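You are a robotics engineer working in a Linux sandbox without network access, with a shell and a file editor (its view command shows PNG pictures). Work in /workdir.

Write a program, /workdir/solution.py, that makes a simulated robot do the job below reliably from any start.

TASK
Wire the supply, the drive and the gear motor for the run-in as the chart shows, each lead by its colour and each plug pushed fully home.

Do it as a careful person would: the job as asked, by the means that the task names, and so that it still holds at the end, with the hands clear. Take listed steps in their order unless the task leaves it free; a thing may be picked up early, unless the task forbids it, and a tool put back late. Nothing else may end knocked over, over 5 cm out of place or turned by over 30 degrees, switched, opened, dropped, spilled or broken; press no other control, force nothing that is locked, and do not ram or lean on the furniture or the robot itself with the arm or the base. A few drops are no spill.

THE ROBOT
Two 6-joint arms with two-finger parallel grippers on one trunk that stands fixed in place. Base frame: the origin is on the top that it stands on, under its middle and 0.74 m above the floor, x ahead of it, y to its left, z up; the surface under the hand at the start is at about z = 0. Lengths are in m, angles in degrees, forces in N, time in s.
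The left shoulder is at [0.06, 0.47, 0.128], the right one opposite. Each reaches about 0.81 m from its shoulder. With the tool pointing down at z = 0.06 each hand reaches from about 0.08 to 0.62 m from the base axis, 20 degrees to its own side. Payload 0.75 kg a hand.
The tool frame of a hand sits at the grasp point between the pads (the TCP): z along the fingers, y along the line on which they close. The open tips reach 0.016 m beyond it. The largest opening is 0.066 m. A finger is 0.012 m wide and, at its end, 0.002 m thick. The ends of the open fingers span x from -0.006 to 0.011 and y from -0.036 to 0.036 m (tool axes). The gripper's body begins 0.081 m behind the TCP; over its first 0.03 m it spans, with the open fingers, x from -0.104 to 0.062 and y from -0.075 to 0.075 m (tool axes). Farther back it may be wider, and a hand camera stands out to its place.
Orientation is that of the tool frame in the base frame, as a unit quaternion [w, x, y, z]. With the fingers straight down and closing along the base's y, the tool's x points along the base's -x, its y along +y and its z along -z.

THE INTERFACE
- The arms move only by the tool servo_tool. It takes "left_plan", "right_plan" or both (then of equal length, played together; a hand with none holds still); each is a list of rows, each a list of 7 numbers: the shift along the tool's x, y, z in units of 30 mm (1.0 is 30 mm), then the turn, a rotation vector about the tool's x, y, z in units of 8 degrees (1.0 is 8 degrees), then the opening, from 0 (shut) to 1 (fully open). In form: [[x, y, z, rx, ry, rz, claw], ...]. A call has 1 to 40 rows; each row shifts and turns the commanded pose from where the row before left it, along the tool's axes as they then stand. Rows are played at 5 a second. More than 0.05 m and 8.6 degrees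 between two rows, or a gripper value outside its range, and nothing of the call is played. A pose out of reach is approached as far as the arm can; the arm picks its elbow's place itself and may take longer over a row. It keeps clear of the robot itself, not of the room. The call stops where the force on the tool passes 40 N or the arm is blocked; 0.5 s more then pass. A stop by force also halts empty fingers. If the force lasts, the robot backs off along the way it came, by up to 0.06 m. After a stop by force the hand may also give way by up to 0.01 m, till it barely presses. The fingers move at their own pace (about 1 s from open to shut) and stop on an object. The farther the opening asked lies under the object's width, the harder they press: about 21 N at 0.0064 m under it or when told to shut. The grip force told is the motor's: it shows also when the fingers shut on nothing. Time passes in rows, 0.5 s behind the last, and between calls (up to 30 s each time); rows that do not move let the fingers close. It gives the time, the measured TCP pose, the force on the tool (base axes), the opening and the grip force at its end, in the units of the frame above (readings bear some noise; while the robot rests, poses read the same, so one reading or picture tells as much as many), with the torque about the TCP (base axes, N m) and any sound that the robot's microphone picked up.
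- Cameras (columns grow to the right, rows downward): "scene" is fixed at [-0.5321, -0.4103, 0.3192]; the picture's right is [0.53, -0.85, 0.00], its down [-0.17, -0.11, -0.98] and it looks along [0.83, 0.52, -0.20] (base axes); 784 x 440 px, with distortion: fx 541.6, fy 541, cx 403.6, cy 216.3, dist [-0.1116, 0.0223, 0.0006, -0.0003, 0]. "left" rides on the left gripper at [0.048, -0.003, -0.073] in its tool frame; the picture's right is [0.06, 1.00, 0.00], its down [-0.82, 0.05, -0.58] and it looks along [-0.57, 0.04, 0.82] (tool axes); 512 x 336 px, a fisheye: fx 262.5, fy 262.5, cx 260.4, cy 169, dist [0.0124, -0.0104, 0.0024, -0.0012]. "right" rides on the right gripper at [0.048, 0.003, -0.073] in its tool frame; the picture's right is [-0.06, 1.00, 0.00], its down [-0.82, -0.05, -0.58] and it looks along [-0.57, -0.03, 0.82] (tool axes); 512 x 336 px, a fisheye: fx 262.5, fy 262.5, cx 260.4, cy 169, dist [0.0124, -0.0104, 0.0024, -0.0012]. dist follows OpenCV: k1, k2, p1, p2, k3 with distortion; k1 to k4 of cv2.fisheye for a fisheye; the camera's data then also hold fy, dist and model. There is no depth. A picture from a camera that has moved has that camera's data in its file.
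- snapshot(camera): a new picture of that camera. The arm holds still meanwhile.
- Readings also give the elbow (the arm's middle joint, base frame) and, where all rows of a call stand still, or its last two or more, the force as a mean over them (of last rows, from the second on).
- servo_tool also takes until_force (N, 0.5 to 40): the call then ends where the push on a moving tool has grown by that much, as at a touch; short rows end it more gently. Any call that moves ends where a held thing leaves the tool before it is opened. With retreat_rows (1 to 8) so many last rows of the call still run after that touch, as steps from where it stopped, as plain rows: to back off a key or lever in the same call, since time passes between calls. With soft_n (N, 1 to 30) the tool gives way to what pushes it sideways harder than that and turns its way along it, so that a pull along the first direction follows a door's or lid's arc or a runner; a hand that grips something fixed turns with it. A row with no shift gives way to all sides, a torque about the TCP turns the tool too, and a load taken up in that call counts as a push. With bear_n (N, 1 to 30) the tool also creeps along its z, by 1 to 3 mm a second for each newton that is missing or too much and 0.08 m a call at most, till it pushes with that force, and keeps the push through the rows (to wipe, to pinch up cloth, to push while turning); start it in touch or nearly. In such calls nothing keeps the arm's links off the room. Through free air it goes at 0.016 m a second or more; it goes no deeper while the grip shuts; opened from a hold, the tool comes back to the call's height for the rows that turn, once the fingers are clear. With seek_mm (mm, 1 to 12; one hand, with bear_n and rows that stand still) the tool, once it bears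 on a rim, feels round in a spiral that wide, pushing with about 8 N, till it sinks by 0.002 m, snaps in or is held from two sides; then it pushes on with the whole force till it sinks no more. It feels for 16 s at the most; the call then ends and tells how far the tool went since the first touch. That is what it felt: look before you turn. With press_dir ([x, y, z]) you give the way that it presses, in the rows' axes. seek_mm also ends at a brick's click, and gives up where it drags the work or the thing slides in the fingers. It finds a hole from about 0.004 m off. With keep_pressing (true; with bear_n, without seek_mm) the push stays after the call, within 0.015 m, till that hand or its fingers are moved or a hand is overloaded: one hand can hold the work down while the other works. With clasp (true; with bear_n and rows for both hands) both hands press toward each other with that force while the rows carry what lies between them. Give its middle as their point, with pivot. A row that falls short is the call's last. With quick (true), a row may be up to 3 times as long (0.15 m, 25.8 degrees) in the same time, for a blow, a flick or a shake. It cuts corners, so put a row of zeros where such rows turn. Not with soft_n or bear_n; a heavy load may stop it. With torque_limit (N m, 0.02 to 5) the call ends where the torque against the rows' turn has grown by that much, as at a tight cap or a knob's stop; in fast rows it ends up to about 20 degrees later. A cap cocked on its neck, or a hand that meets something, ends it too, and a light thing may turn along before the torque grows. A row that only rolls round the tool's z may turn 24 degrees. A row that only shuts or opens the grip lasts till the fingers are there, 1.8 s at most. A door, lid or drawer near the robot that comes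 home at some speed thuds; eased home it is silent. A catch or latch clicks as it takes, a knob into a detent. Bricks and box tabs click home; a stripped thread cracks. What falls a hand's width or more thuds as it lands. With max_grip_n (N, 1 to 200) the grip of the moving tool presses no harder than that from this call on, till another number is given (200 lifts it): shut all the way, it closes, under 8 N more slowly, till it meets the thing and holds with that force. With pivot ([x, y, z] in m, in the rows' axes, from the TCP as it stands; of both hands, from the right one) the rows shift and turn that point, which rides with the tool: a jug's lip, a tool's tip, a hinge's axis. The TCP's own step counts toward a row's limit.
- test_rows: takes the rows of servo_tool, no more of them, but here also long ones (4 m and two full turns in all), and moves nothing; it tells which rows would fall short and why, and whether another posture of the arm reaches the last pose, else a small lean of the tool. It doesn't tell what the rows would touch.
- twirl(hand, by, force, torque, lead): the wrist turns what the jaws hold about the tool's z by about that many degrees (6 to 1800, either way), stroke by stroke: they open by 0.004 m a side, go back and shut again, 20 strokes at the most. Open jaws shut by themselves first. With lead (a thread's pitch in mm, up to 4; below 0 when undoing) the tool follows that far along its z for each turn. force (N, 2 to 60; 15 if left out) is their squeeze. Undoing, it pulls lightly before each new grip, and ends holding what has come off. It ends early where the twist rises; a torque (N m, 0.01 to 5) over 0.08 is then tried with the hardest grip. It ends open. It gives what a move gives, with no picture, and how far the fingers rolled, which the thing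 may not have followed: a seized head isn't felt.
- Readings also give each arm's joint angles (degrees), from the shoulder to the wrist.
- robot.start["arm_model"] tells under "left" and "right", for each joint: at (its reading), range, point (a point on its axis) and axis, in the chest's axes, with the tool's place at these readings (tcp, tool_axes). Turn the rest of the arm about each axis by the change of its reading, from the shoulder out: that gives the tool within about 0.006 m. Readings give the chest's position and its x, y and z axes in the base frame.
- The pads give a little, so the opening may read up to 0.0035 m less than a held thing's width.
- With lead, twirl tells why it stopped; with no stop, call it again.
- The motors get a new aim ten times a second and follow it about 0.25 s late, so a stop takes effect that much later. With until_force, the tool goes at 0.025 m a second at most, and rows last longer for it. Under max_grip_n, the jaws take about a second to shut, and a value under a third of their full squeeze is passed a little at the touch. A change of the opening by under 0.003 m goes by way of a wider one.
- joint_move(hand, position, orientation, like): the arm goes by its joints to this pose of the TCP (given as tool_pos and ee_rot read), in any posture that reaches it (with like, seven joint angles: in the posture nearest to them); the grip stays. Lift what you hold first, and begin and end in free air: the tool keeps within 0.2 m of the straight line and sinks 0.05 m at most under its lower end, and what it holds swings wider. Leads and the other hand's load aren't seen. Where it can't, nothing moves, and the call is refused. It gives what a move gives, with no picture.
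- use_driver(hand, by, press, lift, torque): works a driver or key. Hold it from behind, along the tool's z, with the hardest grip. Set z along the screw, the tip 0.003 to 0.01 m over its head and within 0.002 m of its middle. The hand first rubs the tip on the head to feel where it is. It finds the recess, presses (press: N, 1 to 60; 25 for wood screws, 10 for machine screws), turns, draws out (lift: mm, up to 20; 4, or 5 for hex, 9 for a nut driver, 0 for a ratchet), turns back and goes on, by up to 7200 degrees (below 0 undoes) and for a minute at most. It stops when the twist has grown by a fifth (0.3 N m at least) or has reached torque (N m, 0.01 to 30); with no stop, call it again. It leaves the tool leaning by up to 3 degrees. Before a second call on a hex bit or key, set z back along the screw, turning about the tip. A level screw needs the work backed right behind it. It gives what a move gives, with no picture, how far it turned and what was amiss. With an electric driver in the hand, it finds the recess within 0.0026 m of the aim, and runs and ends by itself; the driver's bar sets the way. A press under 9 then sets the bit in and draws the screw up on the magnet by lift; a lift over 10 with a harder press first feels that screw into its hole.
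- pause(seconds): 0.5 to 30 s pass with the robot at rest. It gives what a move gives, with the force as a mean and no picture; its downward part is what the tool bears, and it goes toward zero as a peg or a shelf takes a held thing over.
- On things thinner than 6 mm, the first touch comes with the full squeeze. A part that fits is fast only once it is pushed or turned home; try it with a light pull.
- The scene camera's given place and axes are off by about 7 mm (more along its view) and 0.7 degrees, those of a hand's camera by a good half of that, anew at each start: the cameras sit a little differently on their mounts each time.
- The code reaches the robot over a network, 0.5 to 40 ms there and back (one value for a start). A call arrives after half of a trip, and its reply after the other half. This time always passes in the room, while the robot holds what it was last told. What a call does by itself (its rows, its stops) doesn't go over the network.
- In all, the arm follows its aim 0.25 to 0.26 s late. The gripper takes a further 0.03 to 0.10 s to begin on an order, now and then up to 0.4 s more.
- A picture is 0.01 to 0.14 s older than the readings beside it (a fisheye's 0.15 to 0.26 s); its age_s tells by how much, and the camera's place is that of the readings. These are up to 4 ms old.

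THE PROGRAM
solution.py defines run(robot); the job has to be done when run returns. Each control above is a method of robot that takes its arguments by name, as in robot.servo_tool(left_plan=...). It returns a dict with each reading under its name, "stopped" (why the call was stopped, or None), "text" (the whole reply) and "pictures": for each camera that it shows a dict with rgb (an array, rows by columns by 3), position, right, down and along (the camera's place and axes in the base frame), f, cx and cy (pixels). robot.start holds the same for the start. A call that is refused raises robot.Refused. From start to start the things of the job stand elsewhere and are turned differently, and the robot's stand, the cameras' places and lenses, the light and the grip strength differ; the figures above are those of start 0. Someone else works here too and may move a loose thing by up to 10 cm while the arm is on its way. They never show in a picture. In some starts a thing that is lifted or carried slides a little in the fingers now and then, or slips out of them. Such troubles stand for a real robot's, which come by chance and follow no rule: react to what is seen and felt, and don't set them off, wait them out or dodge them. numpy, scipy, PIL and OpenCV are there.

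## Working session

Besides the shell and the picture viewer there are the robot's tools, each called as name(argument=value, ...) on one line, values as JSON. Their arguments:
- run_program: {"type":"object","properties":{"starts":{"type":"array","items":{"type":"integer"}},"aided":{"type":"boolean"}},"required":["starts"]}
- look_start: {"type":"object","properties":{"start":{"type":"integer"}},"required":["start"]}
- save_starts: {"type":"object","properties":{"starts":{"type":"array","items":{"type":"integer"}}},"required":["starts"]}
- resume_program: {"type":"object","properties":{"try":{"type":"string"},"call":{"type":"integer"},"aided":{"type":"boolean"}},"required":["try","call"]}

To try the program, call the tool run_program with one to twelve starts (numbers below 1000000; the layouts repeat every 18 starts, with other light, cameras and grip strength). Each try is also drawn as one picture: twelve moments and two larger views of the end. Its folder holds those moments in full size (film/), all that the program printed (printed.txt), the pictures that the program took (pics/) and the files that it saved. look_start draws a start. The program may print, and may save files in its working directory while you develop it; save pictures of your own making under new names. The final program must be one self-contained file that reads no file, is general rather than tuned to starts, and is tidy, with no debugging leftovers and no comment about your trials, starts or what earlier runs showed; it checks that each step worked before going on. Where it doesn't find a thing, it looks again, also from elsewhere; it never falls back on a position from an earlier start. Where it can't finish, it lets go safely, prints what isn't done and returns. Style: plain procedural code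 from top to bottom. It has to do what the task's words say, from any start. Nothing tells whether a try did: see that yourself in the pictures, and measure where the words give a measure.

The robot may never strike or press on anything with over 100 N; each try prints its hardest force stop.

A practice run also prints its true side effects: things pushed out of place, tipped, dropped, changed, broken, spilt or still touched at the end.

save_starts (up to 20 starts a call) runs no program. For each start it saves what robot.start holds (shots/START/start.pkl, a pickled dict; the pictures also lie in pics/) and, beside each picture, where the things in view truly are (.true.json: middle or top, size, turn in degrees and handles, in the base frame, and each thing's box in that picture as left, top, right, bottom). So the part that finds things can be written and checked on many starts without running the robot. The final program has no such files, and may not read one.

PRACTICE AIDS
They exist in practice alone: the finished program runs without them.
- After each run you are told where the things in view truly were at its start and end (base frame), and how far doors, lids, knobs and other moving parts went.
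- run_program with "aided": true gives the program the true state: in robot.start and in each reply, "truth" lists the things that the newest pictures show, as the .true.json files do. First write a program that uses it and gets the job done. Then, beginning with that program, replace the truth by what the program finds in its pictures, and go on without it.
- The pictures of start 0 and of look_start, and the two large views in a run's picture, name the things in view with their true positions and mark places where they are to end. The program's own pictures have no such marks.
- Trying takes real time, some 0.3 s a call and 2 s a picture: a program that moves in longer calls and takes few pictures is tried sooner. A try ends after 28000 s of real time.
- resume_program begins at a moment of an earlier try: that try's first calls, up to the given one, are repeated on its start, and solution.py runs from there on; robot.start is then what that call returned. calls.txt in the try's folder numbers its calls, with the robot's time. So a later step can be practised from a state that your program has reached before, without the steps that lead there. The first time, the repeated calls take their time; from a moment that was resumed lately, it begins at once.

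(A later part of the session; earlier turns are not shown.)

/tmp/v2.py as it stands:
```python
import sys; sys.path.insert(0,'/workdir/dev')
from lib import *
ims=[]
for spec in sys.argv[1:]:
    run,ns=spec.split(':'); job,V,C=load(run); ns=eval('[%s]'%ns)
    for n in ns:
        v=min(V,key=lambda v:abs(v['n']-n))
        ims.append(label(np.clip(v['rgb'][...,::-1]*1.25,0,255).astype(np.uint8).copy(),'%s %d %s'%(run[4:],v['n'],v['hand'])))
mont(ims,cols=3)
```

run_program(starts=[10,12,13,14,16,17], aided=true)

```text
start 10: the program ran to its end; ended at 887 s after 465 calls; force stops 1, the hardest at 48 N; side effects: none; picture: runs/025_start10/film.png
truly, at the start (base frame, m): red lead middle [0.121, 0.058, 0.003]; red plug middle [0.125, 0.238, 0.008], turned -1.0 degrees; red plug middle [0.117, -0.122, 0.008], turned 179.0 degrees; black lead middle [0.19, -0.01, 0.004]; black plug middle [0.165, 0.167, 0.008], turned 6.0 degrees; black plug middle [0.194, -0.187, 0.008], turned 173.0 degrees; orange lead middle [0.2, -0.145, 0.003]; orange plug middle [0.215, 0.029, 0.008], turned -13.0 degrees; orange plug middle [0.205, -0.321, 0.008], turned -179.0 degrees; green lead middle [0.064, 0.002, 0.003]; green plug middle [0.066, 0.181, 0.008], turned -1.0 degrees; green plug middle [0.062, -0.178, 0.008], turned 179.0 degrees; wiring chart middle [0.471, -0.059, 0.142], turned -99.0 degrees
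truly, at the end (base frame, m): red lead middle [0.144, 0.13, 0.025]; red plug middle [0.222, 0.24, 0.048], turned -90.0 degrees; red plug middle [0.222, 0.022, 0.048], turned -90.0 degrees; black lead middle [0.144, 0.075, 0.03]; black plug middle [0.222, 0.14, 0.048], turned -91.0 degrees; black plug middle [0.222, -0.03, 0.048], turned -84.0 degrees; orange lead middle [0.14, -0.165, 0.03]; orange plug middle [0.22, -0.086, 0.047], turned -91.0 degrees; orange plug middle [0.22, -0.27, 0.048], turned -89.0 degrees; green lead middle [0.09, -0.251, 0.022]; green plug middle [0.086, -0.133, 0.008], turned -96.0 degrees; green plug middle [0.221, -0.328, 0.048], turned -90.0 degrees
ush 8 [ 2.7  0.2 -0.5] [ -8.6 -10.3   5.5] [0. 0. 0.]
[391]    push 12 [ 3.1  0.4 -0.5] [-10.6 -12.5   2.3] [ 0.  -0.1  0.2]
   !! call 392 None [('heard', 'snap')]
[392]    push 15 [ 6.4  0.5 -0.5] [-10.6 -11.8   4.2] [ 0.  -0.4  0.3]
[393]    push 17 [ 7.4  0.5 -0.4] [-11.   -5.1   7.8] [ 0.  -0.4  0.3]
[394]    push 19 [ 7.6  0.5 -0.4] [-14.4 -13.5   5. ] [ 0.  -0.4  0.3]
[395]    push 21 [ 7.6  0.5 -0.5] [-14.9 -13.9   6.9] [ 0.  -0.4  0.3]
[396]    push 23 [ 7.6  0.6 -0.5] [-18.2 -15.5   6.9] [ 0.  -0.4  0.3]
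[401]    home? MOTOR 1.0 1.0 [-0.6 -0.1  0. ] [ 0.4 -0.1 -1. ]
checkpoint 400
[401] == LEAD green 7 [0, 0, 0, 9] {'green': -0.2}
[401] GRIP right green ENCODER body [-0.119 -0.125] 28 s/p/r 16 19 0  open 0.036 cost 5.9
[403] not there [([-0.118, -0.126], 28, -90, 0.81)]
checkpoint 402
[403] == LEAD green 7 [0, 0, 0, 10] {'green': 2.5}
[403] GRIP right green None cable [-0.18  -0.178] 50 s/p/r 0 0 -34 34.0 open 0.020 cost 0.4
[409] shut 0.0 0.0026 [-1.4  1.   1.2]
[410] lay down at [-0.1754 -0.1024  0.0142] [82.0376 -0.     34.    ]
checkpoint 415
[415] == LEAD green 7 [0, 0, 0, 11] {'green': 3.6}
[417] survey right -0.13 0.1 -20 [([-0.153, -0.079], -13, 0, 0.83)]
[417] GRIP right green ENCODER body [-0.153 -0.079] -13 s/p/r 0 19 0  open 0.024 cost 5.4
[419] not there [([-0.147, -0.081], -18, -90, 0.94)]
checkpoint 418
[419] == LEAD green 7 [0, 0, 0, 12] {'green': 2.8}
[419] GRIP right green None cable [-0.186 -0.092] 90 s/p/r 0 0 34 -34.0 open 0.020 cost -1.2
[425] shut 0.0 0.0 [4.4 2.1 1.9]
[427] shut 0.014 0.0001 [ 0.5  1.5 12.6]
[429] shut 0.028 0.0001 [ 0.5  0.2 27.6]
[431] shut 0.042 0.0003 [ 1.2  1.2 42.1]
checkpoint 434
[434] == LEAD green 7 [0, 0, 0, 13] {'green': 1.5}
[434] GRIP right green None cable [-0.19  -0.082] 90 s/p/r 180 0 -34 34.0 open 0.020 cost -0.6
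[440] shut 0.0 0.0002 [3.6 2.3 1.6]
[442] shut 0.014 0.0 [ 0.8  2.7 13. ]
[444] shut 0.028 0.0 [ 1.9  1.9 28.1]
[446] shut 0.042 0.0 [ 1.3  1.9 41.2]
[451]    home? motor ENCODER 0.67 1.0 [ 0.5 -0.1  0.1] [ 0.7 -0.3 -0.3]
[453]    home? motor POWER 0.97 1.0 [ 0.5 -0.2  0.1] [-0.3 -0.3  0.3]
[455]    home? MOTOR 1.0 1.0 [-0.6  0.   0. ] [ 0.3 -0.1 -0.8]
[457]    home? - 0.81 1.0 [-0.5  0.2  0.1] [ 0.1 -0.4 -0.8]
[459]    home? + 1.0 1.0 [-0.1 -0.   0. ] [ 0.2 -0.1 -0.8]
[462]    home? 0 V 0.92 1.0 [-0.1  0.1  0.1] [-0.4 -0.4 -0.7]
[464]    home? 24 V 0.97 1.0 [ 0.1  0.1 -0. ] [0.7 0.  0.7]
Not done: the green lead is not plugged into ENCODER.
cpu 142 s, robot time 887.0, calls 465

start 12: the program ran to its end; ended at 749 s after 346 calls; force stops 0; side effects: none; picture: runs/025_start12/film.png
truly, at the start (base frame, m): red lead middle [0.139, 0.082, 0.003]; red plug middle [0.181, 0.257, 0.008], turned -14.0 degrees; red plug middle [0.097, -0.094, 0.008], turned 167.0 degrees; black lead middle [0.196, -0.06, 0.003]; black plug middle [0.208, 0.12, 0.008], turned -4.0 degrees; black plug middle [0.183, -0.239, 0.008], turned 176.0 degrees; orange lead middle [0.161, -0.078, 0.003]; orange plug middle [0.223, 0.081, 0.008], turned -36.0 degrees; orange plug middle [0.147, -0.254, 0.008], turned -180.0 degrees; green lead middle [0.071, -0.101, 0.003]; green plug middle [0.055, 0.078, 0.008], turned 5.0 degrees; green plug middle [0.087, -0.279, 0.008], turned -175.0 degrees; wiring chart middle [0.499, -0.151, 0.142], turned -78.0 degrees
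truly, at the end (base frame, m): red lead middle [0.142, 0.143, 0.038]; red plug middle [0.222, 0.24, 0.048], turned -89.0 degrees; red plug middle [0.222, 0.022, 0.048], turned -91.0 degrees; black lead middle [0.134, 0.062, 0.023]; black plug middle [0.222, 0.14, 0.048], turned -90.0 degrees; black plug middle [0.222, -0.03, 0.048], turned -89.0 degrees; orange lead middle [0.134, -0.172, 0.032]; orange plug middle [0.219, -0.086, 0.049], turned -88.0 degrees; orange plug middle [0.22, -0.27, 0.048], turned -90.0 degrees; green lead middle [0.134, -0.272, 0.018]; green plug middle [0.139, -0.149, 0.008], turned 114.0 degrees; green plug middle [0.221, -0.328, 0.048], turned -90.0 degrees
.6335   0.       0.    ]
checkpoint 288
[288] == LEAD black 6 [0, 1, 0, 11] {'black': -3.1, 'green': 1.6}
[290] survey left -0.11 0.06 0 [([-0.1, 0.029], -57, 0, 1.0)]
[290] GRIP left black - body [-0.1    0.029] -57 s/p/r 0 19 0  open 0.031 cost 1.5
[294] close fit 1.0 [-0.1  0.1  0. ] 0.2
[297] shut 0.0 0.0144 [ 0.1 -2.2  0.5]
checkpoint 299
[301]    held 0.79 [  9.9  -0.1 -15.9] [-0.8 19.2 -0.3]
[301]    held 0.8 [ 10.2  -0.1 -15.8] [-0.8 17.6 -0.3]
[301]    held 0.78 [  9.7  -0.1 -15.4] [-0.8 18.5 -0.3]
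[301]    tip [-27.4  -0.4  -0.6] off [-0.2 -0.1 -0. ]
[308]    push 1 [0.5 0.2 0.8] [-1.7  5.6  1.1] [0. 0. 0.]
[309]    push 4 [ 2.5  0.2 -0.2] [-3.2 11.  -0.8] [0. 0. 0.]
[310]    push 8 [ 3.8  0.  -0.4] [-5.5 14.3  0.2] [ 0.  -0.1  0.1]
[311]    push 11 [ 6.6  0.1 -0.6] [-4.9  9.8  1.1] [ 0.  -0.1  0.3]
[312]    push 15 [ 7.7 -0.2 -0.4] [-6.6 13.6  1.7] [ 0.  -0.1  0.6]
[313]    push 18 [ 8.6 -0.1 -0.5] [-9.7 15.3  1.3] [0.  0.1 0.8]
[314]    push 22 [ 9.  -0.4 -1.4] [-11.8  17.3   1.6] [0.  0.1 0.9]
[315]    push 25 [ 9.3 -0.5 -1.9] [-13.1  19.5   0.6] [0.  0.3 1.6]
[316]    push 29 [ 9.6 -0.6 -1.7] [-14.4  14.1   2.7] [0.  0.5 2.5]
   !! call 317 None [('heard', 'snap')]
[317]    push 32 [13.5 -0.3 -1.5] [-13.1   9.6  -4.6] [0.  0.9 3.2]
[318]    push 34 [13.6 -0.3 -1.5] [-16.3  19.8   1.9] [0.  0.9 3.2]
[323]    home? - 0.97 1.0 [-0.8 -0.1  0.1] [ 0.  -0.3  0.3]
checkpoint 322
[323] == LEAD green 7 [0, 0, 0, 11] {'green': 1.6}
[323] no grip for green
checkpoint 322
[323] == LEAD green 7 [0, 0, 0, 12] {'green': 4.3}
[326] survey right -0.11 0.06 0 [([-0.097, -0.09], 46, 0, 1.0)]
[326] GRIP right green ENCODER body [-0.097 -0.09 ] 46 s/p/r -8 30 0  open 0.033 cost 3.8
[328] not there [([-0.096, -0.091], 45, -90, 1.0)]
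checkpoint 327
[328] == LEAD green 7 [0, 0, 0, 13] {'green': 3.0}
[328] GRIP right green None cable [-0.082 -0.078] 50 s/p/r 0 15 -34 34.0 open 0.020 cost 1.2
[330] not there [([-0.096, -0.091], 45, 0, 0.99)]
[332]    home? motor ENCODER 1.0 1.0 [1.1 0.5 0.1] [-0.2 -0.4  0.5]
[334]    home? motor POWER 1.0 1.0 [ 0.6 -0.1  0.1] [ 0.3 -0.3 -0.2]
[336]    home? MOTOR 1.0 1.0 [ 0.7 -0.1  0.1] [-0.3 -0.2 -0.4]
[338]    home? - 1.0 1.0 [-0.5 -0.2  0.1] [-0.2 -0.4  0.3]
[340]    home? + 1.0 1.0 [-0.1  0.2  0. ] [-0.  -0.1 -1.3]
[343]    home? 0 V 0.94 1.0 [ 0.1 -0.1  0. ] [-0.  -0.1 -0.4]
[345]    home? 24 V 0.91 1.0 [ 0.4 -0.2  0. ] [ 0.4 -0.1  0.9]
Not done: the green lead is not plugged into ENCODER.
cpu 171 s, robot time 748.8, calls 346

start 13: the program ran to its end; ended at 915 s after 467 calls; force stops 0; side effects: none; picture: runs/025_start13/film.png
truly, at the start (base frame, m): red lead middle [0.111, 0.007, 0.003]; red plug middle [0.103, 0.187, 0.008], turned 3.0 degrees; red plug middle [0.122, -0.173, 0.008], turned -177.0 degrees; black lead middle [0.194, -0.067, 0.003]; black plug middle [0.18, 0.113, 0.008], turned 4.0 degrees; black plug middle [0.207, -0.246, 0.008], turned -176.0 degrees; orange lead middle [0.132, -0.068, 0.003]; orange plug middle [0.125, 0.109, 0.008], turned 2.0 degrees; orange plug middle [0.138, -0.246, 0.008], turned -178.0 degrees; green lead middle [0.047, -0.008, 0.003]; green plug middle [0.026, 0.17, 0.008], turned 7.0 degrees; green plug middle [0.068, -0.186, 0.008], turned -173.0 degrees; wiring chart middle [0.512, -0.003, 0.142], turned -84.0 degrees
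truly, at the end (base frame, m): red lead middle [0.142, 0.135, 0.032]; red plug middle [0.222, 0.24, 0.048], turned -90.0 degrees; red plug middle [0.222, 0.022, 0.048], turned -90.0 degrees; black lead middle [0.134, 0.057, 0.023]; black plug middle [0.222, 0.14, 0.048], turned -90.0 degrees; black plug middle [0.222, -0.03, 0.048], turned -90.0 degrees; orange lead middle [0.137, -0.184, 0.021]; orange plug middle [0.22, -0.086, 0.048], turned -91.0 degrees; orange plug middle [0.219, -0.27, 0.047], turned -91.0 degrees; green lead middle [0.11, -0.261, 0.021]; green plug middle [0.068, -0.27, 0.014], turned 47.0 degrees; green plug middle [0.221, -0.328, 0.048], turned -90.0 degrees
 0.0
[408] shut 0.0 0.0141 [-0.4  0.9 -0. ]
checkpoint 410
[412]    held 1.0 [ 10.6  -0.1 -16.4] [ 0.3 19.6  0.1]
[412]    tip [-27.3  -1.6  -1.5] off [-0.2  0.  -0. ]
[416]    push 0 [0.2 0.  0.1] [-1.7 -6.4 -0.3] [0. 0. 0.]
[417]    push 4 [ 2.   0.  -0.2] [-3.8 -8.2  3.7] [0. 0. 0.]
[418]    push 7 [2.9 0.2 0. ] [-7.4 -8.1  3.7] [0. 0. 0.]
[419]    push 11 [4.4 0.1 0.1] [-9.1 -9.3  2.1] [ 0.  -0.1 -0.1]
[420]    push 14 [ 5.4  0.2 -0.1] [-11.3 -12.6   4.8] [ 0.  -0.1 -0.3]
[421]    push 18 [ 8.1  0.1 -0.2] [-9.8 -9.3  5.2] [ 0.  -0.3 -0.5]
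   !! call 422 None [('heard', 'snap')]
[422]    push 21 [ 9.6  0.1 -0.5] [-14.  -11.2   6.7] [ 0.  -0.3 -0.6]
[423]    push 23 [10.   0.4 -1.1] [-15.6 -14.1   8.2] [ 0.  -0.3 -0.6]
[428]    home? MOTOR 1.0 1.0 [0.2 0.3 0.1] [-0.3 -0.2 -0.1]
checkpoint 427
[428] == LEAD green 7 [0, 0, 0, 9] {'green': -1.8}
[428] GRIP right green ENCODER body [-0.173 -0.045] 85 s/p/r 0 19 0  open 0.031 cost 0.0
[430] not there [([-0.172, -0.046], 83, -90, 0.97)]
checkpoint 429
[430] == LEAD green 7 [0, 0, 0, 10] {'green': -1.1}
[430] GRIP right green None cable [-0.174 -0.064] 80 s/p/r 180 0 34 -34.0 open 0.020 cost -1.8
[437] shut 0.0 0.0069 [-0.7  1.1  3. ]
[438] lay down at [-0.1815 -0.1931  0.0142] [116.583  -0.    -34.   ]
checkpoint 443
[443] == LEAD green 7 [0, 0, 0, 11] {'green': 3.6}
[445] survey right -0.14 0.25 -20 [([-0.169, -0.209], -57, 0, 0.9)]
[445] GRIP right green ENCODER body [-0.169 -0.209] -57 s/p/r 0 19 0  open 0.031 cost 0.0
[447] not there [([-0.166, -0.213], -56, 43, 0.93)]
checkpoint 446
[447] == LEAD green 7 [0, 0, 0, 12] {'green': 0.3}
[447] GRIP right green None cable [-0.174 -0.2  ] 120 s/p/r 0 0 -34 34.0 open 0.020 cost -1.6
[449] not there [([-0.165, -0.208], -65, 37, 0.86)]
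checkpoint 448
[449] == LEAD green 7 [0, 0, 0, 13] {'green': 2.2}
[449] GRIP right green None cable [-0.2   -0.182] 160 s/p/r 0 0 -34 34.0 open 0.020 cost -1.1
[451] not there [([-0.165, -0.208], -65, 37, 0.61)]
[453]    home? motor ENCODER 0.92 1.0 [0.8 0.4 0.1] [ 1.1 -0.2  0.4]
[455]    home? motor POWER 1.0 1.0 [-1.1  0.   0.1] [-0.1 -0.5 -0.9]
[457]    home? MOTOR 1.0 1.0 [0.2 0.1 0. ] [-0.5 -0.  -0.2]
[459]    home? - 1.0 1.0 [-0.6 -0.1  0.1] [-0.  -0.4 -0.9]
[461]    home? + 1.0 1.0 [0.1 0.1 0. ] [-0.1 -0.1 -0.2]
[464]    home? 0 V 0.97 1.0 [-0.4 -0.1  0.1] [ 0.3 -0.4 -0. ]
[466]    home? 24 V 0.97 1.0 [-0.3  0.   0. ] [ 0.3 -0.1  0.6]
Not done: the green lead is not plugged into ENCODER.
cpu 135 s, robot time 915.3, calls 467

start 14: the program ran to its end; ended at 967 s after 460 calls; force stops 0; side effects: none; picture: runs/025_start14/film.png
truly, at the start (base frame, m): red lead middle [0.146, 0.179, 0.003]; red plug middle [0.13, 0.358, 0.008], turned 5.0 degrees; red plug middle [0.163, 0.0, 0.008], turned -175.0 degrees; black lead middle [0.186, 0.069, 0.003]; black plug middle [0.174, 0.249, 0.008], turned 4.0 degrees; black plug middle [0.197, -0.111, 0.008], turned -176.0 degrees; orange lead middle [0.133, -0.001, 0.003]; orange plug middle [0.13, 0.177, 0.008], turned 1.0 degrees; orange plug middle [0.136, -0.179, 0.008], turned -179.0 degrees; green lead middle [0.049, -0.031, 0.003]; green plug middle [0.035, 0.148, 0.008], turned 5.0 degrees; green plug middle [0.063, -0.21, 0.008], turned -175.0 degrees; wiring chart middle [0.535, -0.019, 0.142], turned -103.0 degrees
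truly, at the end (base frame, m): red lead middle [0.143, 0.18, 0.032]; red plug middle [0.222, 0.29, 0.048], turned -90.0 degrees; red plug middle [0.222, 0.072, 0.048], turned -90.0 degrees; black lead middle [0.134, 0.112, 0.027]; black plug middle [0.222, 0.19, 0.048], turned -90.0 degrees; black plug middle [0.222, 0.02, 0.048], turned -89.0 degrees; orange lead middle [0.134, -0.128, 0.029]; orange plug middle [0.22, -0.037, 0.048], turned -89.0 degrees; orange plug middle [0.22, -0.22, 0.048], turned -91.0 degrees; green lead middle [0.141, -0.192, 0.033]; green plug middle [0.144, -0.148, 0.008], turned -117.0 degrees; green plug middle [0.221, -0.278, 0.048], turned -90.0 degrees
1  9.9  0.8] [0.  0.4 0.1]
[397]    push 16 [ 8.2 -0.3 -0.6] [-7.7  7.4  2.6] [0.  0.6 0.3]
[398]    push 20 [ 9.2 -0.5 -0.9] [-10.    8.5   3. ] [0.  0.8 0.5]
   !! call 399 None [('heard', 'snap')]
[399]    push 23 [12.5 -0.5 -1.3] [-10.1  11.6   0.8] [0.  1.1 0.8]
[400]    push 25 [13.9 -0.6 -1.4] [-10.9  10.2   1.9] [0.  1.1 0.8]
[401]    push 27 [14.  -0.6 -1.4] [-13.   10.5   3.5] [0.  1.1 0.8]
[402]    push 29 [14.  -0.8 -1.5] [-17.   13.9   4.1] [0.  1.1 0.8]
[407]    home? + 1.0 1.0 [ 0.1 -0.2  0.1] [ 0.5 -0.2 -0.3]
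checkpoint 406
[407] == LEAD green 7 [0, 0, 0, 8] {'green': 0.7}
[407] GRIP left green ENCODER body [-0.114 -0.112] 41 s/p/r -16 14 -11  open 0.036 cost 8.6
[409] not there [([-0.111, -0.109], 41, -90, 0.95)]
checkpoint 408
[409] == LEAD green 7 [0, 0, 0, 9] {'green': 0.1}
[409] GRIP left green None cable [-0.086 -0.102] 0 s/p/r 0 15 -34 34.0 open 0.020 cost 2.9
[411] not there [([-0.111, -0.11], 41, 0, 0.95)]
checkpoint 410
[411] == LEAD green 7 [0, 0, 0, 10] {'green': 0.9}
[411] GRIP left green ENCODER body [-0.111 -0.11 ] 41 s/p/r -16 14 -11  open 0.036 cost 10.8
[413] not there [([-0.111, -0.109], 41, -90, 0.96)]
checkpoint 412
[413] == LEAD green 7 [0, 0, 0, 11] {'green': 1.5}
[413] GRIP left green None cable [-0.088 -0.104] 0 s/p/r 0 15 -34 34.0 open 0.020 cost 5.5
[419] shut 0.0 0.0073 [ 1.1 -1.7  4.6]
[420] lay down at [-0.1057 -0.129   0.0156] [-139.2062   12.3903   34.9267]
checkpoint 425
[425] == LEAD green 7 [0, 0, 0, 12] {'green': 4.3}
[428] survey right -0.13 0.1 -20 [([-0.072, -0.101], -80, 0, 0.98)]
[428] GRIP right green ENCODER body [-0.072 -0.101] -80 s/p/r 0 19 5  open 0.031 cost 0.4
[430] not there [([-0.072, -0.102], -78, -90, 0.95)]
checkpoint 429
[430] == LEAD green 7 [0, 0, 0, 13] {'green': 3.0}
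[430] GRIP right green None cable [-0.074 -0.08 ] 90 s/p/r 0 0 -34 34.0 open 0.020 cost 1.0
[436] shut 0.0 0.0067 [2.5 1.6 4.4]
[437] lay down at [-0.1024 -0.137   0.0142] [168.3236   0.      34.    ]
[444]    home? motor ENCODER 0.69 1.0 [1.  0.6 0.1] [-0.  -0.2  0.6]
[446]    home? motor POWER 1.0 1.0 [0.6 0.  0.1] [-0.6 -0.3 -0.6]
[448]    home? MOTOR 1.0 1.0 [ 0.4 -0.  -0. ] [-0.   0.1  2.3]
[450]    home? - 0.95 1.0 [-0.2  0.1  0.1] [-0.4 -0.5  0.3]
[453]    home? + 1.0 1.0 [-0.  -0.   0.1] [ 0.1 -0.2 -0.1]
[456]    home? 0 V 0.9 1.0 [0.2 0.1 0.1] [ 0.1 -0.4 -0.1]
[458]    home? 24 V 0.97 1.0 [0.4 0.1 0. ] [ 0.3 -0.   0.5]
Not done: the green lead is not plugged into ENCODER.
cpu 151 s, robot time 967.4, calls 460

start 16: the program ran to its end; ended at 655 s after 348 calls; force stops 0; side effects: none; picture: runs/025_start16/film.png
truly, at the start (base frame, m): red lead middle [0.171, 0.124, 0.003]; red plug middle [0.179, 0.304, 0.008], turned -2.0 degrees; red plug middle [0.163, -0.056, 0.008], turned 178.0 degrees; black lead middle [0.186, -0.078, 0.003]; black plug middle [0.198, 0.098, 0.008], turned -14.0 degrees; black plug middle [0.18, -0.255, 0.008], turned 174.0 degrees; orange lead middle [0.132, -0.067, 0.003]; orange plug middle [0.134, 0.111, 0.008], turned 0.0 degrees; orange plug middle [0.131, -0.244, 0.008], turned 179.0 degrees; green lead middle [0.17, -0.184, 0.004]; green plug middle [0.206, -0.009, 0.008], turned -12.0 degrees; green plug middle [0.14, -0.36, 0.008], turned 170.0 degrees; wiring chart middle [0.467, -0.047, 0.142], turned -92.0 degrees
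truly, at the end (base frame, m): red lead middle [0.144, 0.139, 0.028]; red plug middle [0.222, 0.24, 0.048], turned -90.0 degrees; red plug middle [0.222, 0.022, 0.048], turned -90.0 degrees; black lead middle [0.157, 0.053, 0.036]; black plug middle [0.222, 0.14, 0.048], turned -90.0 degrees; black plug middle [0.222, -0.03, 0.048], turned 90.0 degrees; orange lead middle [0.134, -0.18, 0.03]; orange plug middle [0.22, -0.086, 0.048], turned 179.0 degrees; orange plug middle [0.22, -0.27, 0.048], turned -90.0 degrees; green lead middle [0.162, -0.248, 0.031]; green plug middle [0.222, -0.142, 0.048], turned -90.0 degrees; green plug middle [0.221, -0.328, 0.049], turned 89.0 degrees
 0.]
[276]    push 8 [ 7.1  0.2 -0.2] [-2.3 -1.7  0.1] [ 0.   0.2 -0.5]
[277]    push 11 [ 9.9  0.4 -0.7] [-7.2 -2.2  0.4] [ 0.   0.1 -0.4]
[278]    push 15 [12.5  0.5 -0.8] [-9.9 -4.7  0. ] [ 0.  -0.1  0.1]
[279]    push 18 [14.8  0.7 -1.5] [-12.5  -2.2   4.6] [ 0.  -0.4  0.5]
   !! call 280 None [('heard', 'snap')]
[280]    push 22 [17.8  0.5 -1.6] [-9.9 -3.5 -1. ] [ 0.  -0.8  1.2]
[281]    push 24 [18.1  0.7 -1.8] [-22.1  -5.9   6.8] [ 0.  -0.8  1.2]
[286]    home? motor ENCODER 0.93 1.0 [ 1.4 -0.1  0.1] [-0.4 -0.4 -0.6]
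checkpoint 285
[286] == LEAD green 7 [0, 0, 0, 0] {'green': -3.4}
[288] survey right -0.11 0.06 0 [([-0.086, -0.172], 90, 0, 0.93)]
[288] GRIP right green None body [-0.086 -0.172] 90 s/p/r 180 10 0  open 0.024 cost 3.9
[292] close fit 0.88 [ 0.2 -0.8  0. ] -0.6
[295] shut 0.0 0.0144 [ 0.4  0.8 -0. ]
[296] lay down at [-0.1    -0.1211  0.0184] [-90.  10.   0.]
checkpoint 301
[301] == LEAD green 7 [0, 0, 0, 1] {'green': -3.4}
[303] survey right -0.11 0.06 0 [([-0.099, -0.112], 78, 0, 1.0)]
[303] GRIP right green ENCODER body [-0.099 -0.112] 78 s/p/r 0 19 0  open 0.031 cost 0.0
[307] close fit 0.98 [-0.   0.1  0. ] 0.8
[310] shut 0.0 0.0148 [0.5 1.5 0.6]
checkpoint 312
[314]    held 0.86 [ 10.   -0.1 -16.5] [-0.1 19.1  0.4]
[314]    tip [-27.3  -2.2  -0.6] off [ 0.3 -0.1 -0. ]
[318]    push 1 [ 0.6 -0.2 -0.8] [-2.  -4.3 -0.6] [0. 0. 0.]
[319]    push 4 [ 2.5  0.5 -0.7] [-5.  -9.6  1.1] [0. 0. 0.]
[320]    push 8 [ 5.1  0.7 -0.9] [-4.7 -4.2 -3.2] [0. 0. 0.]
[321]    push 11 [ 6.   0.7 -0.8] [-6.2  0.7 -6.2] [ 0.  -0.5  0.5]
[322]    push 15 [ 7.3  0.5 -0.8] [-8.4 -1.5 -2.3] [ 0.  -1.   0.8]
[323]    push 18 [ 8.   0.8 -0.6] [-14.  -11.5   3.5] [ 0.  -1.3  1.1]
   !! call 324 None [('heard', 'snap')]
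[324]    push 22 [12.2  0.8 -0.8] [-13.7  -6.    5.4] [ 0.  -1.8  1.2]
[325]    push 24 [12.2  0.9 -0.7] [-15.1  -7.    0.3] [ 0.  -1.8  1.2]
[330]    home? ENCODER 0.95 1.0 [ 1.2 -0.1  0.1] [-0.9 -0.4 -0.7]
[332]    home? motor ENCODER 0.93 1.0 [0.8 0.  0.1] [ 0.3 -0.2 -0.6]
[334]    home? motor POWER 1.0 1.0 [ 0.3 -0.1  0.1] [ 0.2 -0.3 -0.3]
[336]    home? ENCODER 0.95 1.0 [ 1.1 -0.   0.1] [-0.5 -0.3 -0.6]
[338]    home? MOTOR 1.0 1.0 [0.2 0.  0.1] [ 0.1 -0.3 -0.5]
[340]    home? - 0.83 1.0 [-0.3 -0.2  0.1] [-0.4 -0.5  0.7]
[342]    home? + 1.0 1.0 [ 0.2 -0.1  0.1] [-0.1 -0.2  0.2]
[345]    home? 0 V 0.95 1.0 [-0.2 -0.1  0.1] [ 0.2 -0.4 -0.8]
[347]    home? 24 V 0.95 1.0 [-0.1  0.1  0. ] [ 0.3 -0.   0.5]
cpu 86 s, robot time 654.6, calls 348

start 17: the program ran to its end; ended at 722 s after 357 calls; force stops 0; side effects: none; picture: runs/025_start17/film.png
truly, at the start (base frame, m): red lead middle [0.051, 0.037, 0.003]; red plug middle [0.114, 0.206, 0.008], turned -20.0 degrees; red plug middle [-0.01, -0.132, 0.008], turned 160.0 degrees; black lead middle [0.202, 0.019, 0.003]; black plug middle [0.199, 0.196, 0.008], turned -3.0 degrees; black plug middle [0.164, -0.144, 0.008], turned 146.0 degrees; orange lead middle [0.198, -0.106, 0.004]; orange plug middle [0.221, 0.071, 0.008], turned -7.0 degrees; orange plug middle [0.18, -0.283, 0.008], turned 177.0 degrees; green lead middle [0.054, -0.114, 0.003]; green plug middle [0.067, 0.065, 0.008], turned -3.0 degrees; green plug middle [0.041, -0.293, 0.008], turned 177.0 degrees; wiring chart middle [0.529, -0.001, 0.142], turned -74.0 degrees
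truly, at the end (base frame, m): red lead middle [0.141, 0.187, 0.032]; red plug middle [0.222, 0.29, 0.048], turned -90.0 degrees; red plug middle [0.222, 0.072, 0.048], turned -90.0 degrees; black lead middle [0.137, 0.112, 0.023]; black plug middle [0.222, 0.19, 0.048], turned -90.0 degrees; black plug middle [0.222, 0.02, 0.048], turned -89.0 degrees; orange lead middle [0.138, -0.118, 0.024]; orange plug middle [0.22, -0.036, 0.048], turned -91.0 degrees; orange plug middle [0.22, -0.22, 0.048], turned -90.0 degrees; green lead middle [0.125, -0.206, 0.025]; green plug middle [0.155, -0.124, 0.008], turned -91.0 degrees; green plug middle [0.221, -0.278, 0.048], turned -90.0 degrees
2]    push 25 [ 8.9  0.5 -0.4] [-15.  -16.5   5.4] [ 0.  -0.5 -0.1]
[307]    home? MOTOR 1.0 1.0 [0.8 0.2 0.1] [-0.5 -0.2 -0.5]
checkpoint 306
[307] == LEAD green 7 [0, 0, 0, 6] {'green': -2.3}
[307] GRIP right green ENCODER body [-0.121 -0.124] 7 s/p/r 0 19 0  open 0.031 cost 3.8
[309] not there [([-0.087, -0.114], -21, 0, 0.97)]
checkpoint 308
[309] == LEAD green 7 [0, 0, 0, 7] {'green': -1.2}
[309] GRIP right green ENCODER body [-0.087 -0.114] -21 s/p/r 0 19 0  open 0.031 cost 0.0
[311] not there [([-0.087, -0.114], -20, -90, 0.99)]
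checkpoint 310
[311] == LEAD green 7 [0, 0, 0, 8] {'green': -0.5}
[311] GRIP right green None cable [-0.098 -0.11 ] 160 s/p/r 0 0 28 -40.0 open 0.020 cost -0.8
[317] shut 0.0 0.0126 [ 0.5 -0.  11.6]
checkpoint 320
[320] == LEAD green 7 [0, 0, 0, 9] {'green': 0.2}
[320] GRIP right green ENCODER body [-0.088 -0.113] -20 s/p/r 16 19 0  open 0.036 cost 1.8
[322] not there [([-0.083, -0.113], -13, -90, 1.0)]
checkpoint 321
[322] == LEAD green 7 [0, 0, 0, 10] {'green': 0.9}
[322] GRIP right green None cable [-0.058 -0.112] 30 s/p/r 180 0 34 -34.0 open 0.020 cost 0.7
[328] shut 0.0 0.0073 [ 2.9  1.2 11.8]
   !! call 329 stopped in row 4 (right hand): the held thing left the tool; the commanded pose is now the measured one []
[329] slipped
checkpoint 333
[333] == LEAD green 7 [0, 0, 0, 11] {'green': 3.6}
[335] survey right -0.11 0.06 0 [([-0.081, -0.116], -5, 0, 1.0)]
[335] GRIP right green ENCODER body [-0.081 -0.116] -5 s/p/r 16 19 0  open 0.036 cost 2.5
[337] not there [([-0.081, -0.115], -4, -90, 1.0)]
checkpoint 336
[337] == LEAD green 7 [0, 0, 0, 12] {'green': 2.3}
[337] GRIP right green None cable [-0.094 -0.114] 0 s/p/r 180 0 34 -34.0 open 0.020 cost -0.1
[339] not there [([-0.082, -0.115], -4, 0, 0.94)]
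checkpoint 338
[339] == LEAD green 7 [0, 0, 0, 13] {'green': 4.4}
[339] GRIP right green ENCODER body [-0.082 -0.115] -4 s/p/r 8 30 0  open 0.033 cost 3.2
[341] not there [([-0.081, -0.115], -4, -90, 0.97)]
[343]    home? motor ENCODER 0.9 1.0 [1.3 0.3 0.1] [-0.5 -0.3 -0.2]
[345]    home? motor POWER 1.0 1.0 [ 0.3 -0.1  0.1] [ 0.2 -0.4 -0.1]
[347]    home? MOTOR 1.0 1.0 [0.7 0.1 0.1] [-0.5 -0.2 -0.7]
[349]    home? - 0.8 1.0 [ 0.2 -0.2  0.2] [-0.1 -0.6  0.4]
[352]    home? + 1.0 1.0 [0.1 0.1 0.1] [ 0.1 -0.2 -0.4]
[354]    home? 0 V 0.93 1.0 [0.2 0.  0.2] [ 0.2 -0.5 -0.6]
[356]    home? 24 V 0.95 1.0 [ 0.5 -0.   0.1] [ 0.2 -0.3  0.4]
Not done: the green lead is not plugged into ENCODER.
cpu 116 s, robot time 721.9, calls 357
```

```bash
cd /workdir; cat > /tmp/gl.sh <<'E'
#!/bin/bash
# green part of a log
awk '/== LEAD/{on=($4=="green")} on' runs/$1/printed.txt | grep -v "^checkpoint\|   push\|held\|home?\|close fit\|  tip\|== LEAD" | sed 's/right green //; s/open 0.0.. //' | cut -c1-125
E
chmod +x /tmp/gl.sh; for s in 10 12 13; do echo "=== $s"; /tmp/gl.sh 025_start$s; done
```

```text
=== 10
[215] GRIP right orange None cable [-0.03  -0.244] 90 s/p/r 0 0 -20  cost 3.0
[222] shut 0.0 0.0064 [-0.   1.5  0.6]
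[223] lay down at [-0.0824 -0.1853  0.0155] [ 89.7275   0.     -20.    ]
[228] GRIP motor ENCODER body [-0.173 -0.118] -93 s/p/r 16 25 -5  cost 1.8
[236] shut 0.0 0.0149 [ 0.9 -0.2  0.3]
[237] pull [-0.1728 -0.1174] to [-0.07  -0.309  0.265] -78 end [-0.1702  0.2394] -> [-0.1209 -0.0777] 103
   !! call 251 None [('heard', 'snap')]
[262] survey right -0.11 0.06 0 [([-0.132, -0.092], 111, 0, 0.96)]
[262] GRIP ENCODER body [-0.132 -0.092] 111 s/p/r 0 19 0  cost 0.0
[264] not there [([-0.132, -0.092], 111, -90, 0.88)]
[264] GRIP None cable [-0.116 -0.126] 110 s/p/r 0 0 -34 34.0 cost -1.7
   !! call 269 stopped in row 3 (right hand): the force on the tool passed its limit at 48 N (the readings are from after the
[272] GRIP ENCODER body [-0.131 -0.092] 111 s/p/r 16 19 0  cost 1.8
[275] not there [([-0.132, -0.092], 110, -90, 0.96)]
[275] GRIP None cable [-0.124 -0.11 ] 110 s/p/r 0 0 -34 34.0 cost -2.0
[281] shut 0.0 0.0056 [-0.2  1.8  2. ]
[282] lay down at [-0.1212 -0.1026  0.0142] [10.2677  0.     34.    ]
[302] survey right -0.11 0.21 0 [([-0.104, -0.08], 26, 0, 0.95)]
[302] GRIP ENCODER body [-0.104 -0.08 ] 26 s/p/r 0 19 0  cost 0.0
[304] not there [([-0.104, -0.081], 27, -90, 1.0)]
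[304] GRIP None cable [-0.12 -0.09] 30 s/p/r 0 0 -28 40.0 cost -1.3
[310] shut 0.0 0.0186 [-0.9  0.9  4.8]
[313] GRIP ENCODER body [-0.104 -0.08 ] 28 s/p/r 16 19 0  cost 1.8
[315] not there [([-0.099, -0.082], 32, -90, 0.99)]
[315] GRIP None cable [-0.136 -0.112] 50 s/p/r 0 0 -34 34.0 cost -0.6
[321] shut 0.0 0.0024 [-1.   0.4  0.5]
[322] lay down at [-0.1468 -0.1529  0.0142] [37.6969  0.     34.    ]
[367] GRIP ENCODER body [-0.119 -0.125] 28 s/p/r 0 19 0  cost 0.7
[369] not there [([-0.118, -0.125], 28, -90, 0.99)]
[401] GRIP ENCODER body [-0.119 -0.125] 28 s/p/r 16 19 0  cost 5.9
[403] not there [([-0.118, -0.126], 28, -90, 0.81)]
[403] GRIP None cable [-0.18  -0.178] 50 s/p/r 0 0 -34 34.0 cost 0.4
[409] shut 0.0 0.0026 [-1.4  1.   1.2]
[410] lay down at [-0.1754 -0.1024  0.0142] [82.0376 -0.     34.    ]
[417] survey right -0.13 0.1 -20 [([-0.153, -0.079], -13, 0, 0.83)]
[417] GRIP ENCODER body [-0.153 -0.079] -13 s/p/r 0 19 0  cost 5.4
[419] not there [([-0.147, -0.081], -18, -90, 0.94)]
[419] GRIP None cable [-0.186 -0.092] 90 s/p/r 0 0 34 -34.0 cost -1.2
[425] shut 0.0 0.0 [4.4 2.1 1.9]
[427] shut 0.014 0.0001 [ 0.5  1.5 12.6]
[429] shut 0.028 0.0001 [ 0.5  0.2 27.6]
[431] shut 0.042 0.0003 [ 1.2  1.2 42.1]
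[434] GRIP None cable [-0.19  -0.082] 90 s/p/r 180 0 -34 34.0 cost -0.6
[440] shut 0.0 0.0002 [3.6 2.3 1.6]
[442] shut 0.014 0.0 [ 0.8  2.7 13. ]
[444] shut 0.028 0.0 [ 1.9  1.9 28.1]
[446] shut 0.042 0.0 [ 1.3  1.9 41.2]
Not done: the green lead is not plugged into ENCODER.
cpu 142 s, robot time 887.0, calls 465
=== 12
[36] GRIP motor ENCODER body [-0.148 -0.219] -87 s/p/r 0 25 -5  cost 0.7
[43] shut 0.0 0.0149 [ 0.3 -0.2 -0.2]
[44] pull [-0.1477 -0.2175] to [-0.07  -0.429  0.115] -78 end [-0.1801  0.1351] -> [-0.1417 -0.087 ] 102
   !! call 59 None [('heard', 'snap')]
[68] survey right -0.13 0.1 -20 [([-0.124, -0.101], 84, 0, 0.98)]
[68] GRIP ENCODER body [-0.124 -0.101] 84 s/p/r 0 19 0  cost 0.0
[70] not there [([-0.123, -0.101], 83, -90, 0.99)]
[70] GRIP None cable [-0.128 -0.13 ] 70 s/p/r 0 0 -34 34.0 cost -2.1
[72] not there [([-0.123, -0.101], 86, 0, 0.94)]
[72] GRIP ENCODER body [-0.123 -0.101] 86 s/p/r 16 19 0  cost 1.8
[74] not there [([-0.124, -0.1], 84, -90, 0.94)]
[74] GRIP None cable [-0.134 -0.142] 80 s/p/r 0 0 -34 34.0 cost -1.4
[80] shut 0.0 0.0022 [-2.1  0.5  0.7]
[81] lay down at [-0.1315 -0.1181  0.0142] [26.1345 -0.     34.    ]
[147] no grip for green
[207] GRIP ENCODER body [-0.103 -0.089] 45 s/p/r 0 19 0  cost 2.0
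[209] not there [([-0.103, -0.089], 44, -90, 1.0)]
[209] GRIP None cable [-0.092 -0.08 ] 50 s/p/r 180 0 34 -34.0 cost 1.3
[211] not there [([-0.103, -0.088], 43, 0, 0.94)]
[224] GRIP ENCODER body [-0.103 -0.088] 43 s/p/r 16 19 0  cost 3.8
[227] not there [([-0.103, -0.09], 46, -90, 0.82)]
[227] GRIP None cable [-0.112 -0.098] 50 s/p/r 0 0 -28 40.0 cost 2.3
[233] shut 0.0 0.0117 [ 1.5  3.1 11.4]
[236] GRIP ENCODER body [-0.102 -0.089] 44 s/p/r -16 19 0  cost 4.2
[238] not there [([-0.097, -0.091], 45, -90, 0.97)]
[238] GRIP None cable [-0.106 -0.102] 40 s/p/r 180 0 34 -34.0 cost 1.3
[240] not there [([-0.097, -0.09], 45, 0, 0.91)]
[323] no grip for green
[326] survey right -0.11 0.06 0 [([-0.097, -0.09], 46, 0, 1.0)]
[326] GRIP ENCODER body [-0.097 -0.09 ] 46 s/p/r -8 30 0  cost 3.8
[328] not there [([-0.096, -0.091], 45, -90, 1.0)]
[328] GRIP None cable [-0.082 -0.078] 50 s/p/r 0 15 -34 34.0 cost 1.2
[330] not there [([-0.096, -0.091], 45, 0, 0.99)]
Not done: the green lead is not plugged into ENCODER.
cpu 171 s, robot time 748.8, calls 346
=== 13
[36] GRIP motor ENCODER body [-0.168 -0.127] -83 s/p/r 8 25 -5  cost 1.3
[43] shut 0.0 0.0154 [ 0.2 -0.9 -0.8]
[44] pull [-0.1667 -0.1243] to [-0.07  -0.409  0.14 ] -78 end [-0.2094  0.2271] -> [-0.1471 -0.0789] 104
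   !! call 57 None [('heard', 'snap')]
[65] survey right -0.13 0.1 -20 [([-0.129, -0.095], 87, 0, 1.0)]
[65] GRIP None cable [-0.132 -0.128] 80 s/p/r 0 0 0  cost 3.4
[71] shut 0.0 0.0027 [ 0.1 -0.2  0.1]
[72] lay down at [-0.0827 -0.1279  0.0157] [82.7095  0.      0.    ]
[79] survey right -0.11 0.06 0 [([-0.084, -0.086], 75, 0, 0.91)]
[79] GRIP ENCODER body [-0.084 -0.086] 75 s/p/r -8 19 0  cost 2.6
[81] not there [([-0.084, -0.086], 72, -66, 0.88)]
[81] GRIP None cable [-0.09  -0.102] 70 s/p/r 180 0 34 -34.0 cost 0.2
[83] not there [([-0.083, -0.086], 72, 26, 0.94)]
[83] GRIP ENCODER body [-0.083 -0.086] 72 s/p/r 0 19 -5  cost 3.2
[85] not there [([-0.084, -0.084], 70, -72, 0.95)]
[85] GRIP None cable [-0.088 -0.09 ] 70 s/p/r 180 0 34 -34.0 cost -0.8
[87] not there [([-0.083, -0.086], 71, 28, 0.92)]
[273] GRIP ENCODER body [-0.084 -0.088] 72 s/p/r 8 25 -5  cost 3.4
[275] not there [([-0.084, -0.084], 70, -72, 0.92)]
[275] GRIP None cable [-0.09  -0.098] 70 s/p/r 0 0 -34 34.0 cost -0.2
[277] not there [([-0.083, -0.085], 72, 18, 0.78)]
[339] GRIP None cable [-0.126 -0.1  ] 90 s/p/r 0 0 -34 34.0 cost 3.2
[345] shut 0.0 0.0024 [-0.3  1.1  0.8]
   !! call 346 None [('heard', 'pop')]
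[346] lay down at [-0.1232 -0.1151  0.0142] [22.7509 -0.     34.    ]
[387] GRIP None cable [-0.12  -0.104] 40 s/p/r 0 0 -28 40.0 cost -1.3
[393] shut 0.0 0.0047 [-0.5  0.9  1.3]
[394] lay down at [-0.1698 -0.0803  0.0134] [31.0938  0.     40.    ]
[428] GRIP ENCODER body [-0.173 -0.045] 85 s/p/r 0 19 0  cost 0.0
[430] not there [([-0.172, -0.046], 83, -90, 0.97)]
[430] GRIP None cable [-0.174 -0.064] 80 s/p/r 180 0 34 -34.0 cost -1.8
[437] shut 0.0 0.0069 [-0.7  1.1  3. ]
[438] lay down at [-0.1815 -0.1931  0.0142] [116.583  -0.    -34.   ]
[445] survey right -0.14 0.25 -20 [([-0.169, -0.209], -57, 0, 0.9)]
[445] GRIP ENCODER body [-0.169 -0.209] -57 s/p/r 0 19 0  cost 0.0
[447] not there [([-0.166, -0.213], -56, 43, 0.93)]
[447] GRIP None cable [-0.174 -0.2  ] 120 s/p/r 0 0 -34 34.0 cost -1.6
[449] not there [([-0.165, -0.208], -65, 37, 0.86)]
[449] GRIP None cable [-0.2   -0.182] 160 s/p/r 0 0 -34 34.0 cost -1.1
[451] not there [([-0.165, -0.208], -65, 37, 0.61)]
Not done: the green lead is not plugged into ENCODER.
cpu 135 s, robot time 915.3, calls 467
```

```bash
cd /workdir; export OMP_NUM_THREADS=1; for s in 14 16 17; do echo "=== $s"; /tmp/gl.sh 025_start$s; done; python3 /tmp/v2.py 025_start10:262,264,304 025_start12:68,70,209 025_start13:65,81,430
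```

```text
=== 14
[36] GRIP motor ENCODER body [-0.173 -0.199] -86 s/p/r 8 25 -5  cost 1.3
[43] shut 0.0 0.0154 [ 0.4  0.5 -0. ]
[44] pull [-0.1713 -0.1994] to [-0.07  -0.429  0.14 ] -78 end [-0.1999  0.1544] -> [-0.1494 -0.0995] 104
   !! call 58 None [('heard', 'snap')]
[66] survey right -0.13 0.1 -20 [([-0.127, -0.115], 87, 0, 0.98)]
[66] GRIP ENCODER body [-0.127 -0.115] 87 s/p/r 0 19 0  cost 0.0
[68] not there [([-0.126, -0.115], 87, -90, 0.99)]
[68] GRIP None cable [-0.132 -0.15 ] 80 s/p/r 0 0 -34 34.0 cost -1.8
[74] shut 0.0 0.0023 [-0.5  0.2  0.6]
[75] lay down at [-0.1741 -0.249   0.0142] [53.485  0.    34.   ]
[82] survey right -0.14 0.25 -20 [([-0.159, -0.212], 58, 0, 1.0)]
[82] GRIP ENCODER body [-0.159 -0.212] 58 s/p/r 0 19 0  cost 0.1
[84] not there [([-0.157, -0.214], 58, -90, 1.0)]
[84] GRIP None cable [-0.166 -0.226] 60 s/p/r 180 0 34 -34.0 cost -1.6
[90] shut 0.0 0.0192 [-0.8  2.1  5.2]
[93] GRIP ENCODER body [-0.158 -0.213] 59 s/p/r 16 19 0  cost 1.8
[95] not there [([-0.158, -0.213], 63, -90, 0.91)]
[95] GRIP None cable [-0.178 -0.246] 60 s/p/r 0 0 -34 34.0 cost -1.7
[101] shut 0.0 0.0026 [-2.9  1.2  0.7]
[102] lay down at [-0.1279 -0.1486  0.0142] [37.0075 -0.     34.    ]
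[217] GRIP ENCODER body [-0.111 -0.11 ] 40 s/p/r 0 19 0  cost 1.9
[219] not there [([-0.111, -0.11], 40, -90, 1.0)]
[219] GRIP None cable [-0.1   -0.102] 40 s/p/r 180 15 28 -40.0 cost 1.4
[221] not there [([-0.112, -0.11], 40, 0, 0.72)]
[407] GRIP left green ENCODER body [-0.114 -0.112] 41 s/p/r -16 14 -11  cost 8.6
[409] not there [([-0.111, -0.109], 41, -90, 0.95)]
[409] GRIP left green None cable [-0.086 -0.102] 0 s/p/r 0 15 -34 34.0 cost 2.9
[411] not there [([-0.111, -0.11], 41, 0, 0.95)]
[411] GRIP left green ENCODER body [-0.111 -0.11 ] 41 s/p/r -16 14 -11  cost 10.8
[413] not there [([-0.111, -0.109], 41, -90, 0.96)]
[413] GRIP left green None cable [-0.088 -0.104] 0 s/p/r 0 15 -34 34.0 cost 5.5
[419] shut 0.0 0.0073 [ 1.1 -1.7  4.6]
[420] lay down at [-0.1057 -0.129   0.0156] [-139.2062   12.3903   34.9267]
[428] survey right -0.13 0.1 -20 [([-0.072, -0.101], -80, 0, 0.98)]
[428] GRIP ENCODER body [-0.072 -0.101] -80 s/p/r 0 19 5  cost 0.4
[430] not there [([-0.072, -0.102], -78, -90, 0.95)]
[430] GRIP None cable [-0.074 -0.08 ] 90 s/p/r 0 0 -34 34.0 cost 1.0
[436] shut 0.0 0.0067 [2.5 1.6 4.4]
[437] lay down at [-0.1024 -0.137   0.0142] [168.3236   0.      34.    ]
Not done: the green lead is not plugged into ENCODER.
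cpu 151 s, robot time 967.4, calls 460
=== 16
[155] GRIP None cable [-0.088 -0.264] 80 s/p/r 180 0 0  cost 3.4
[161] shut 0.0 0.0024 [ 0.2 -0.2 -0.2]
[162] lay down at [-0.0996 -0.207   0.0157] [-88.2124   0.       0.    ]
[256] GRIP motor ENCODER body [-0.097 -0.234] -103 s/p/r 16 25 0  cost 2.5
[264] shut 0.0 0.015 [ 0.4 -0.6 -0.1]
[265] pull [-0.0969 -0.2357] to [-0.07  -0.409  0.165] -78 end [-0.0268  0.0527] -> [-0.0539 -0.0883] 81
   !! call 280 None [('heard', 'snap')]
[288] survey right -0.11 0.06 0 [([-0.086, -0.172], 90, 0, 0.93)]
[288] GRIP None body [-0.086 -0.172] 90 s/p/r 180 10 0  cost 3.9
[295] shut 0.0 0.0144 [ 0.4  0.8 -0. ]
[296] lay down at [-0.1    -0.1211  0.0184] [-90.  10.   0.]
[303] survey right -0.11 0.06 0 [([-0.099, -0.112], 78, 0, 1.0)]
[303] GRIP ENCODER body [-0.099 -0.112] 78 s/p/r 0 19 0  cost 0.0
[310] shut 0.0 0.0148 [0.5 1.5 0.6]
   !! call 324 None [('heard', 'snap')]
cpu 86 s, robot time 654.6, calls 348
=== 17
[158] GRIP motor ENCODER body [-0.195 -0.282] -97 s/p/r 8 25 -11  cost 2.1
[166] shut 0.0 0.0151 [0.4 0.5 0.3]
[167] pull [-0.1946 -0.283 ] to [-0.07  -0.429  0.115] -78 end [-0.1691  0.0734] -> [-0.1474 -0.0882] 103
   !! call 182 None [('heard', 'snap')]
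[190] survey right -0.13 0.1 -20 [([-0.122, -0.099], 84, 0, 1.0)]
[190] GRIP ENCODER body [-0.122 -0.099] 84 s/p/r 0 19 0  cost 0.0
[192] not there [([-0.122, -0.099], 84, -90, 0.99)]
[192] GRIP None cable [-0.128 -0.136] 80 s/p/r 180 0 34 -34.0 cost -1.7
[198] shut 0.0 0.0022 [-1.6  0.3  0.9]
[199] lay down at [-0.1443 -0.1034  0.0142] [145.6201   0.     -34.    ]
[206] survey right -0.13 0.1 -20 [([-0.112, -0.112], 6, 0, 1.0)]
[206] GRIP ENCODER body [-0.112 -0.112] 6 s/p/r 0 19 0  cost 0.0
[208] not there [([-0.112, -0.112], 5, -90, 1.0)]
[208] GRIP None cable [-0.152 -0.112] 0 s/p/r 0 0 -34 34.0 cost -1.6
[214] shut 0.0 0.0025 [-0.1  1.8  1.1]
[215] lay down at [-0.1862 -0.208   0.0142] [24.7462  0.     34.    ]
[261] GRIP ENCODER body [-0.171 -0.189] 16 s/p/r 0 19 0  cost 0.0
[263] not there [([-0.168, -0.188], 17, -90, 1.0)]
[263] GRIP None cable [-0.196 -0.194] 0 s/p/r 0 0 -34 34.0 cost -2.1
[269] shut 0.0 0.0062 [-0.5  1.9  3. ]
[270] lay down at [-0.1351 -0.1414  0.0142] [23.1938 -0.     34.    ]
[307] GRIP ENCODER body [-0.121 -0.124] 7 s/p/r 0 19 0  cost 3.8
[309] not there [([-0.087, -0.114], -21, 0, 0.97)]
[309] GRIP ENCODER body [-0.087 -0.114] -21 s/p/r 0 19 0  cost 0.0
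[311] not there [([-0.087, -0.114], -20, -90, 0.99)]
[311] GRIP None cable [-0.098 -0.11 ] 160 s/p/r 0 0 28 -40.0 cost -0.8
[317] shut 0.0 0.0126 [ 0.5 -0.  11.6]
[320] GRIP ENCODER body [-0.088 -0.113] -20 s/p/r 16 19 0  cost 1.8
[322] not there [([-0.083, -0.113], -13, -90, 1.0)]
[322] GRIP None cable [-0.058 -0.112] 30 s/p/r 180 0 34 -34.0 cost 0.7
[328] shut 0.0 0.0073 [ 2.9  1.2 11.8]
[329] slipped
[335] survey right -0.11 0.06 0 [([-0.081, -0.116], -5, 0, 1.0)]
[335] GRIP ENCODER body [-0.081 -0.116] -5 s/p/r 16 19 0  cost 2.5
[337] not there [([-0.081, -0.115], -4, -90, 1.0)]
[337] GRIP None cable [-0.094 -0.114] 0 s/p/r 180 0 34 -34.0 cost -0.1
[339] not there [([-0.082, -0.115], -4, 0, 0.94)]
[339] GRIP ENCODER body [-0.082 -0.115] -4 s/p/r 8 30 0  cost 3.2
[341] not there [([-0.081, -0.115], -4, -90, 0.97)]
Not done: the green lead is not plugged into ENCODER.
cpu 116 s, robot time 721.9, calls 357
```

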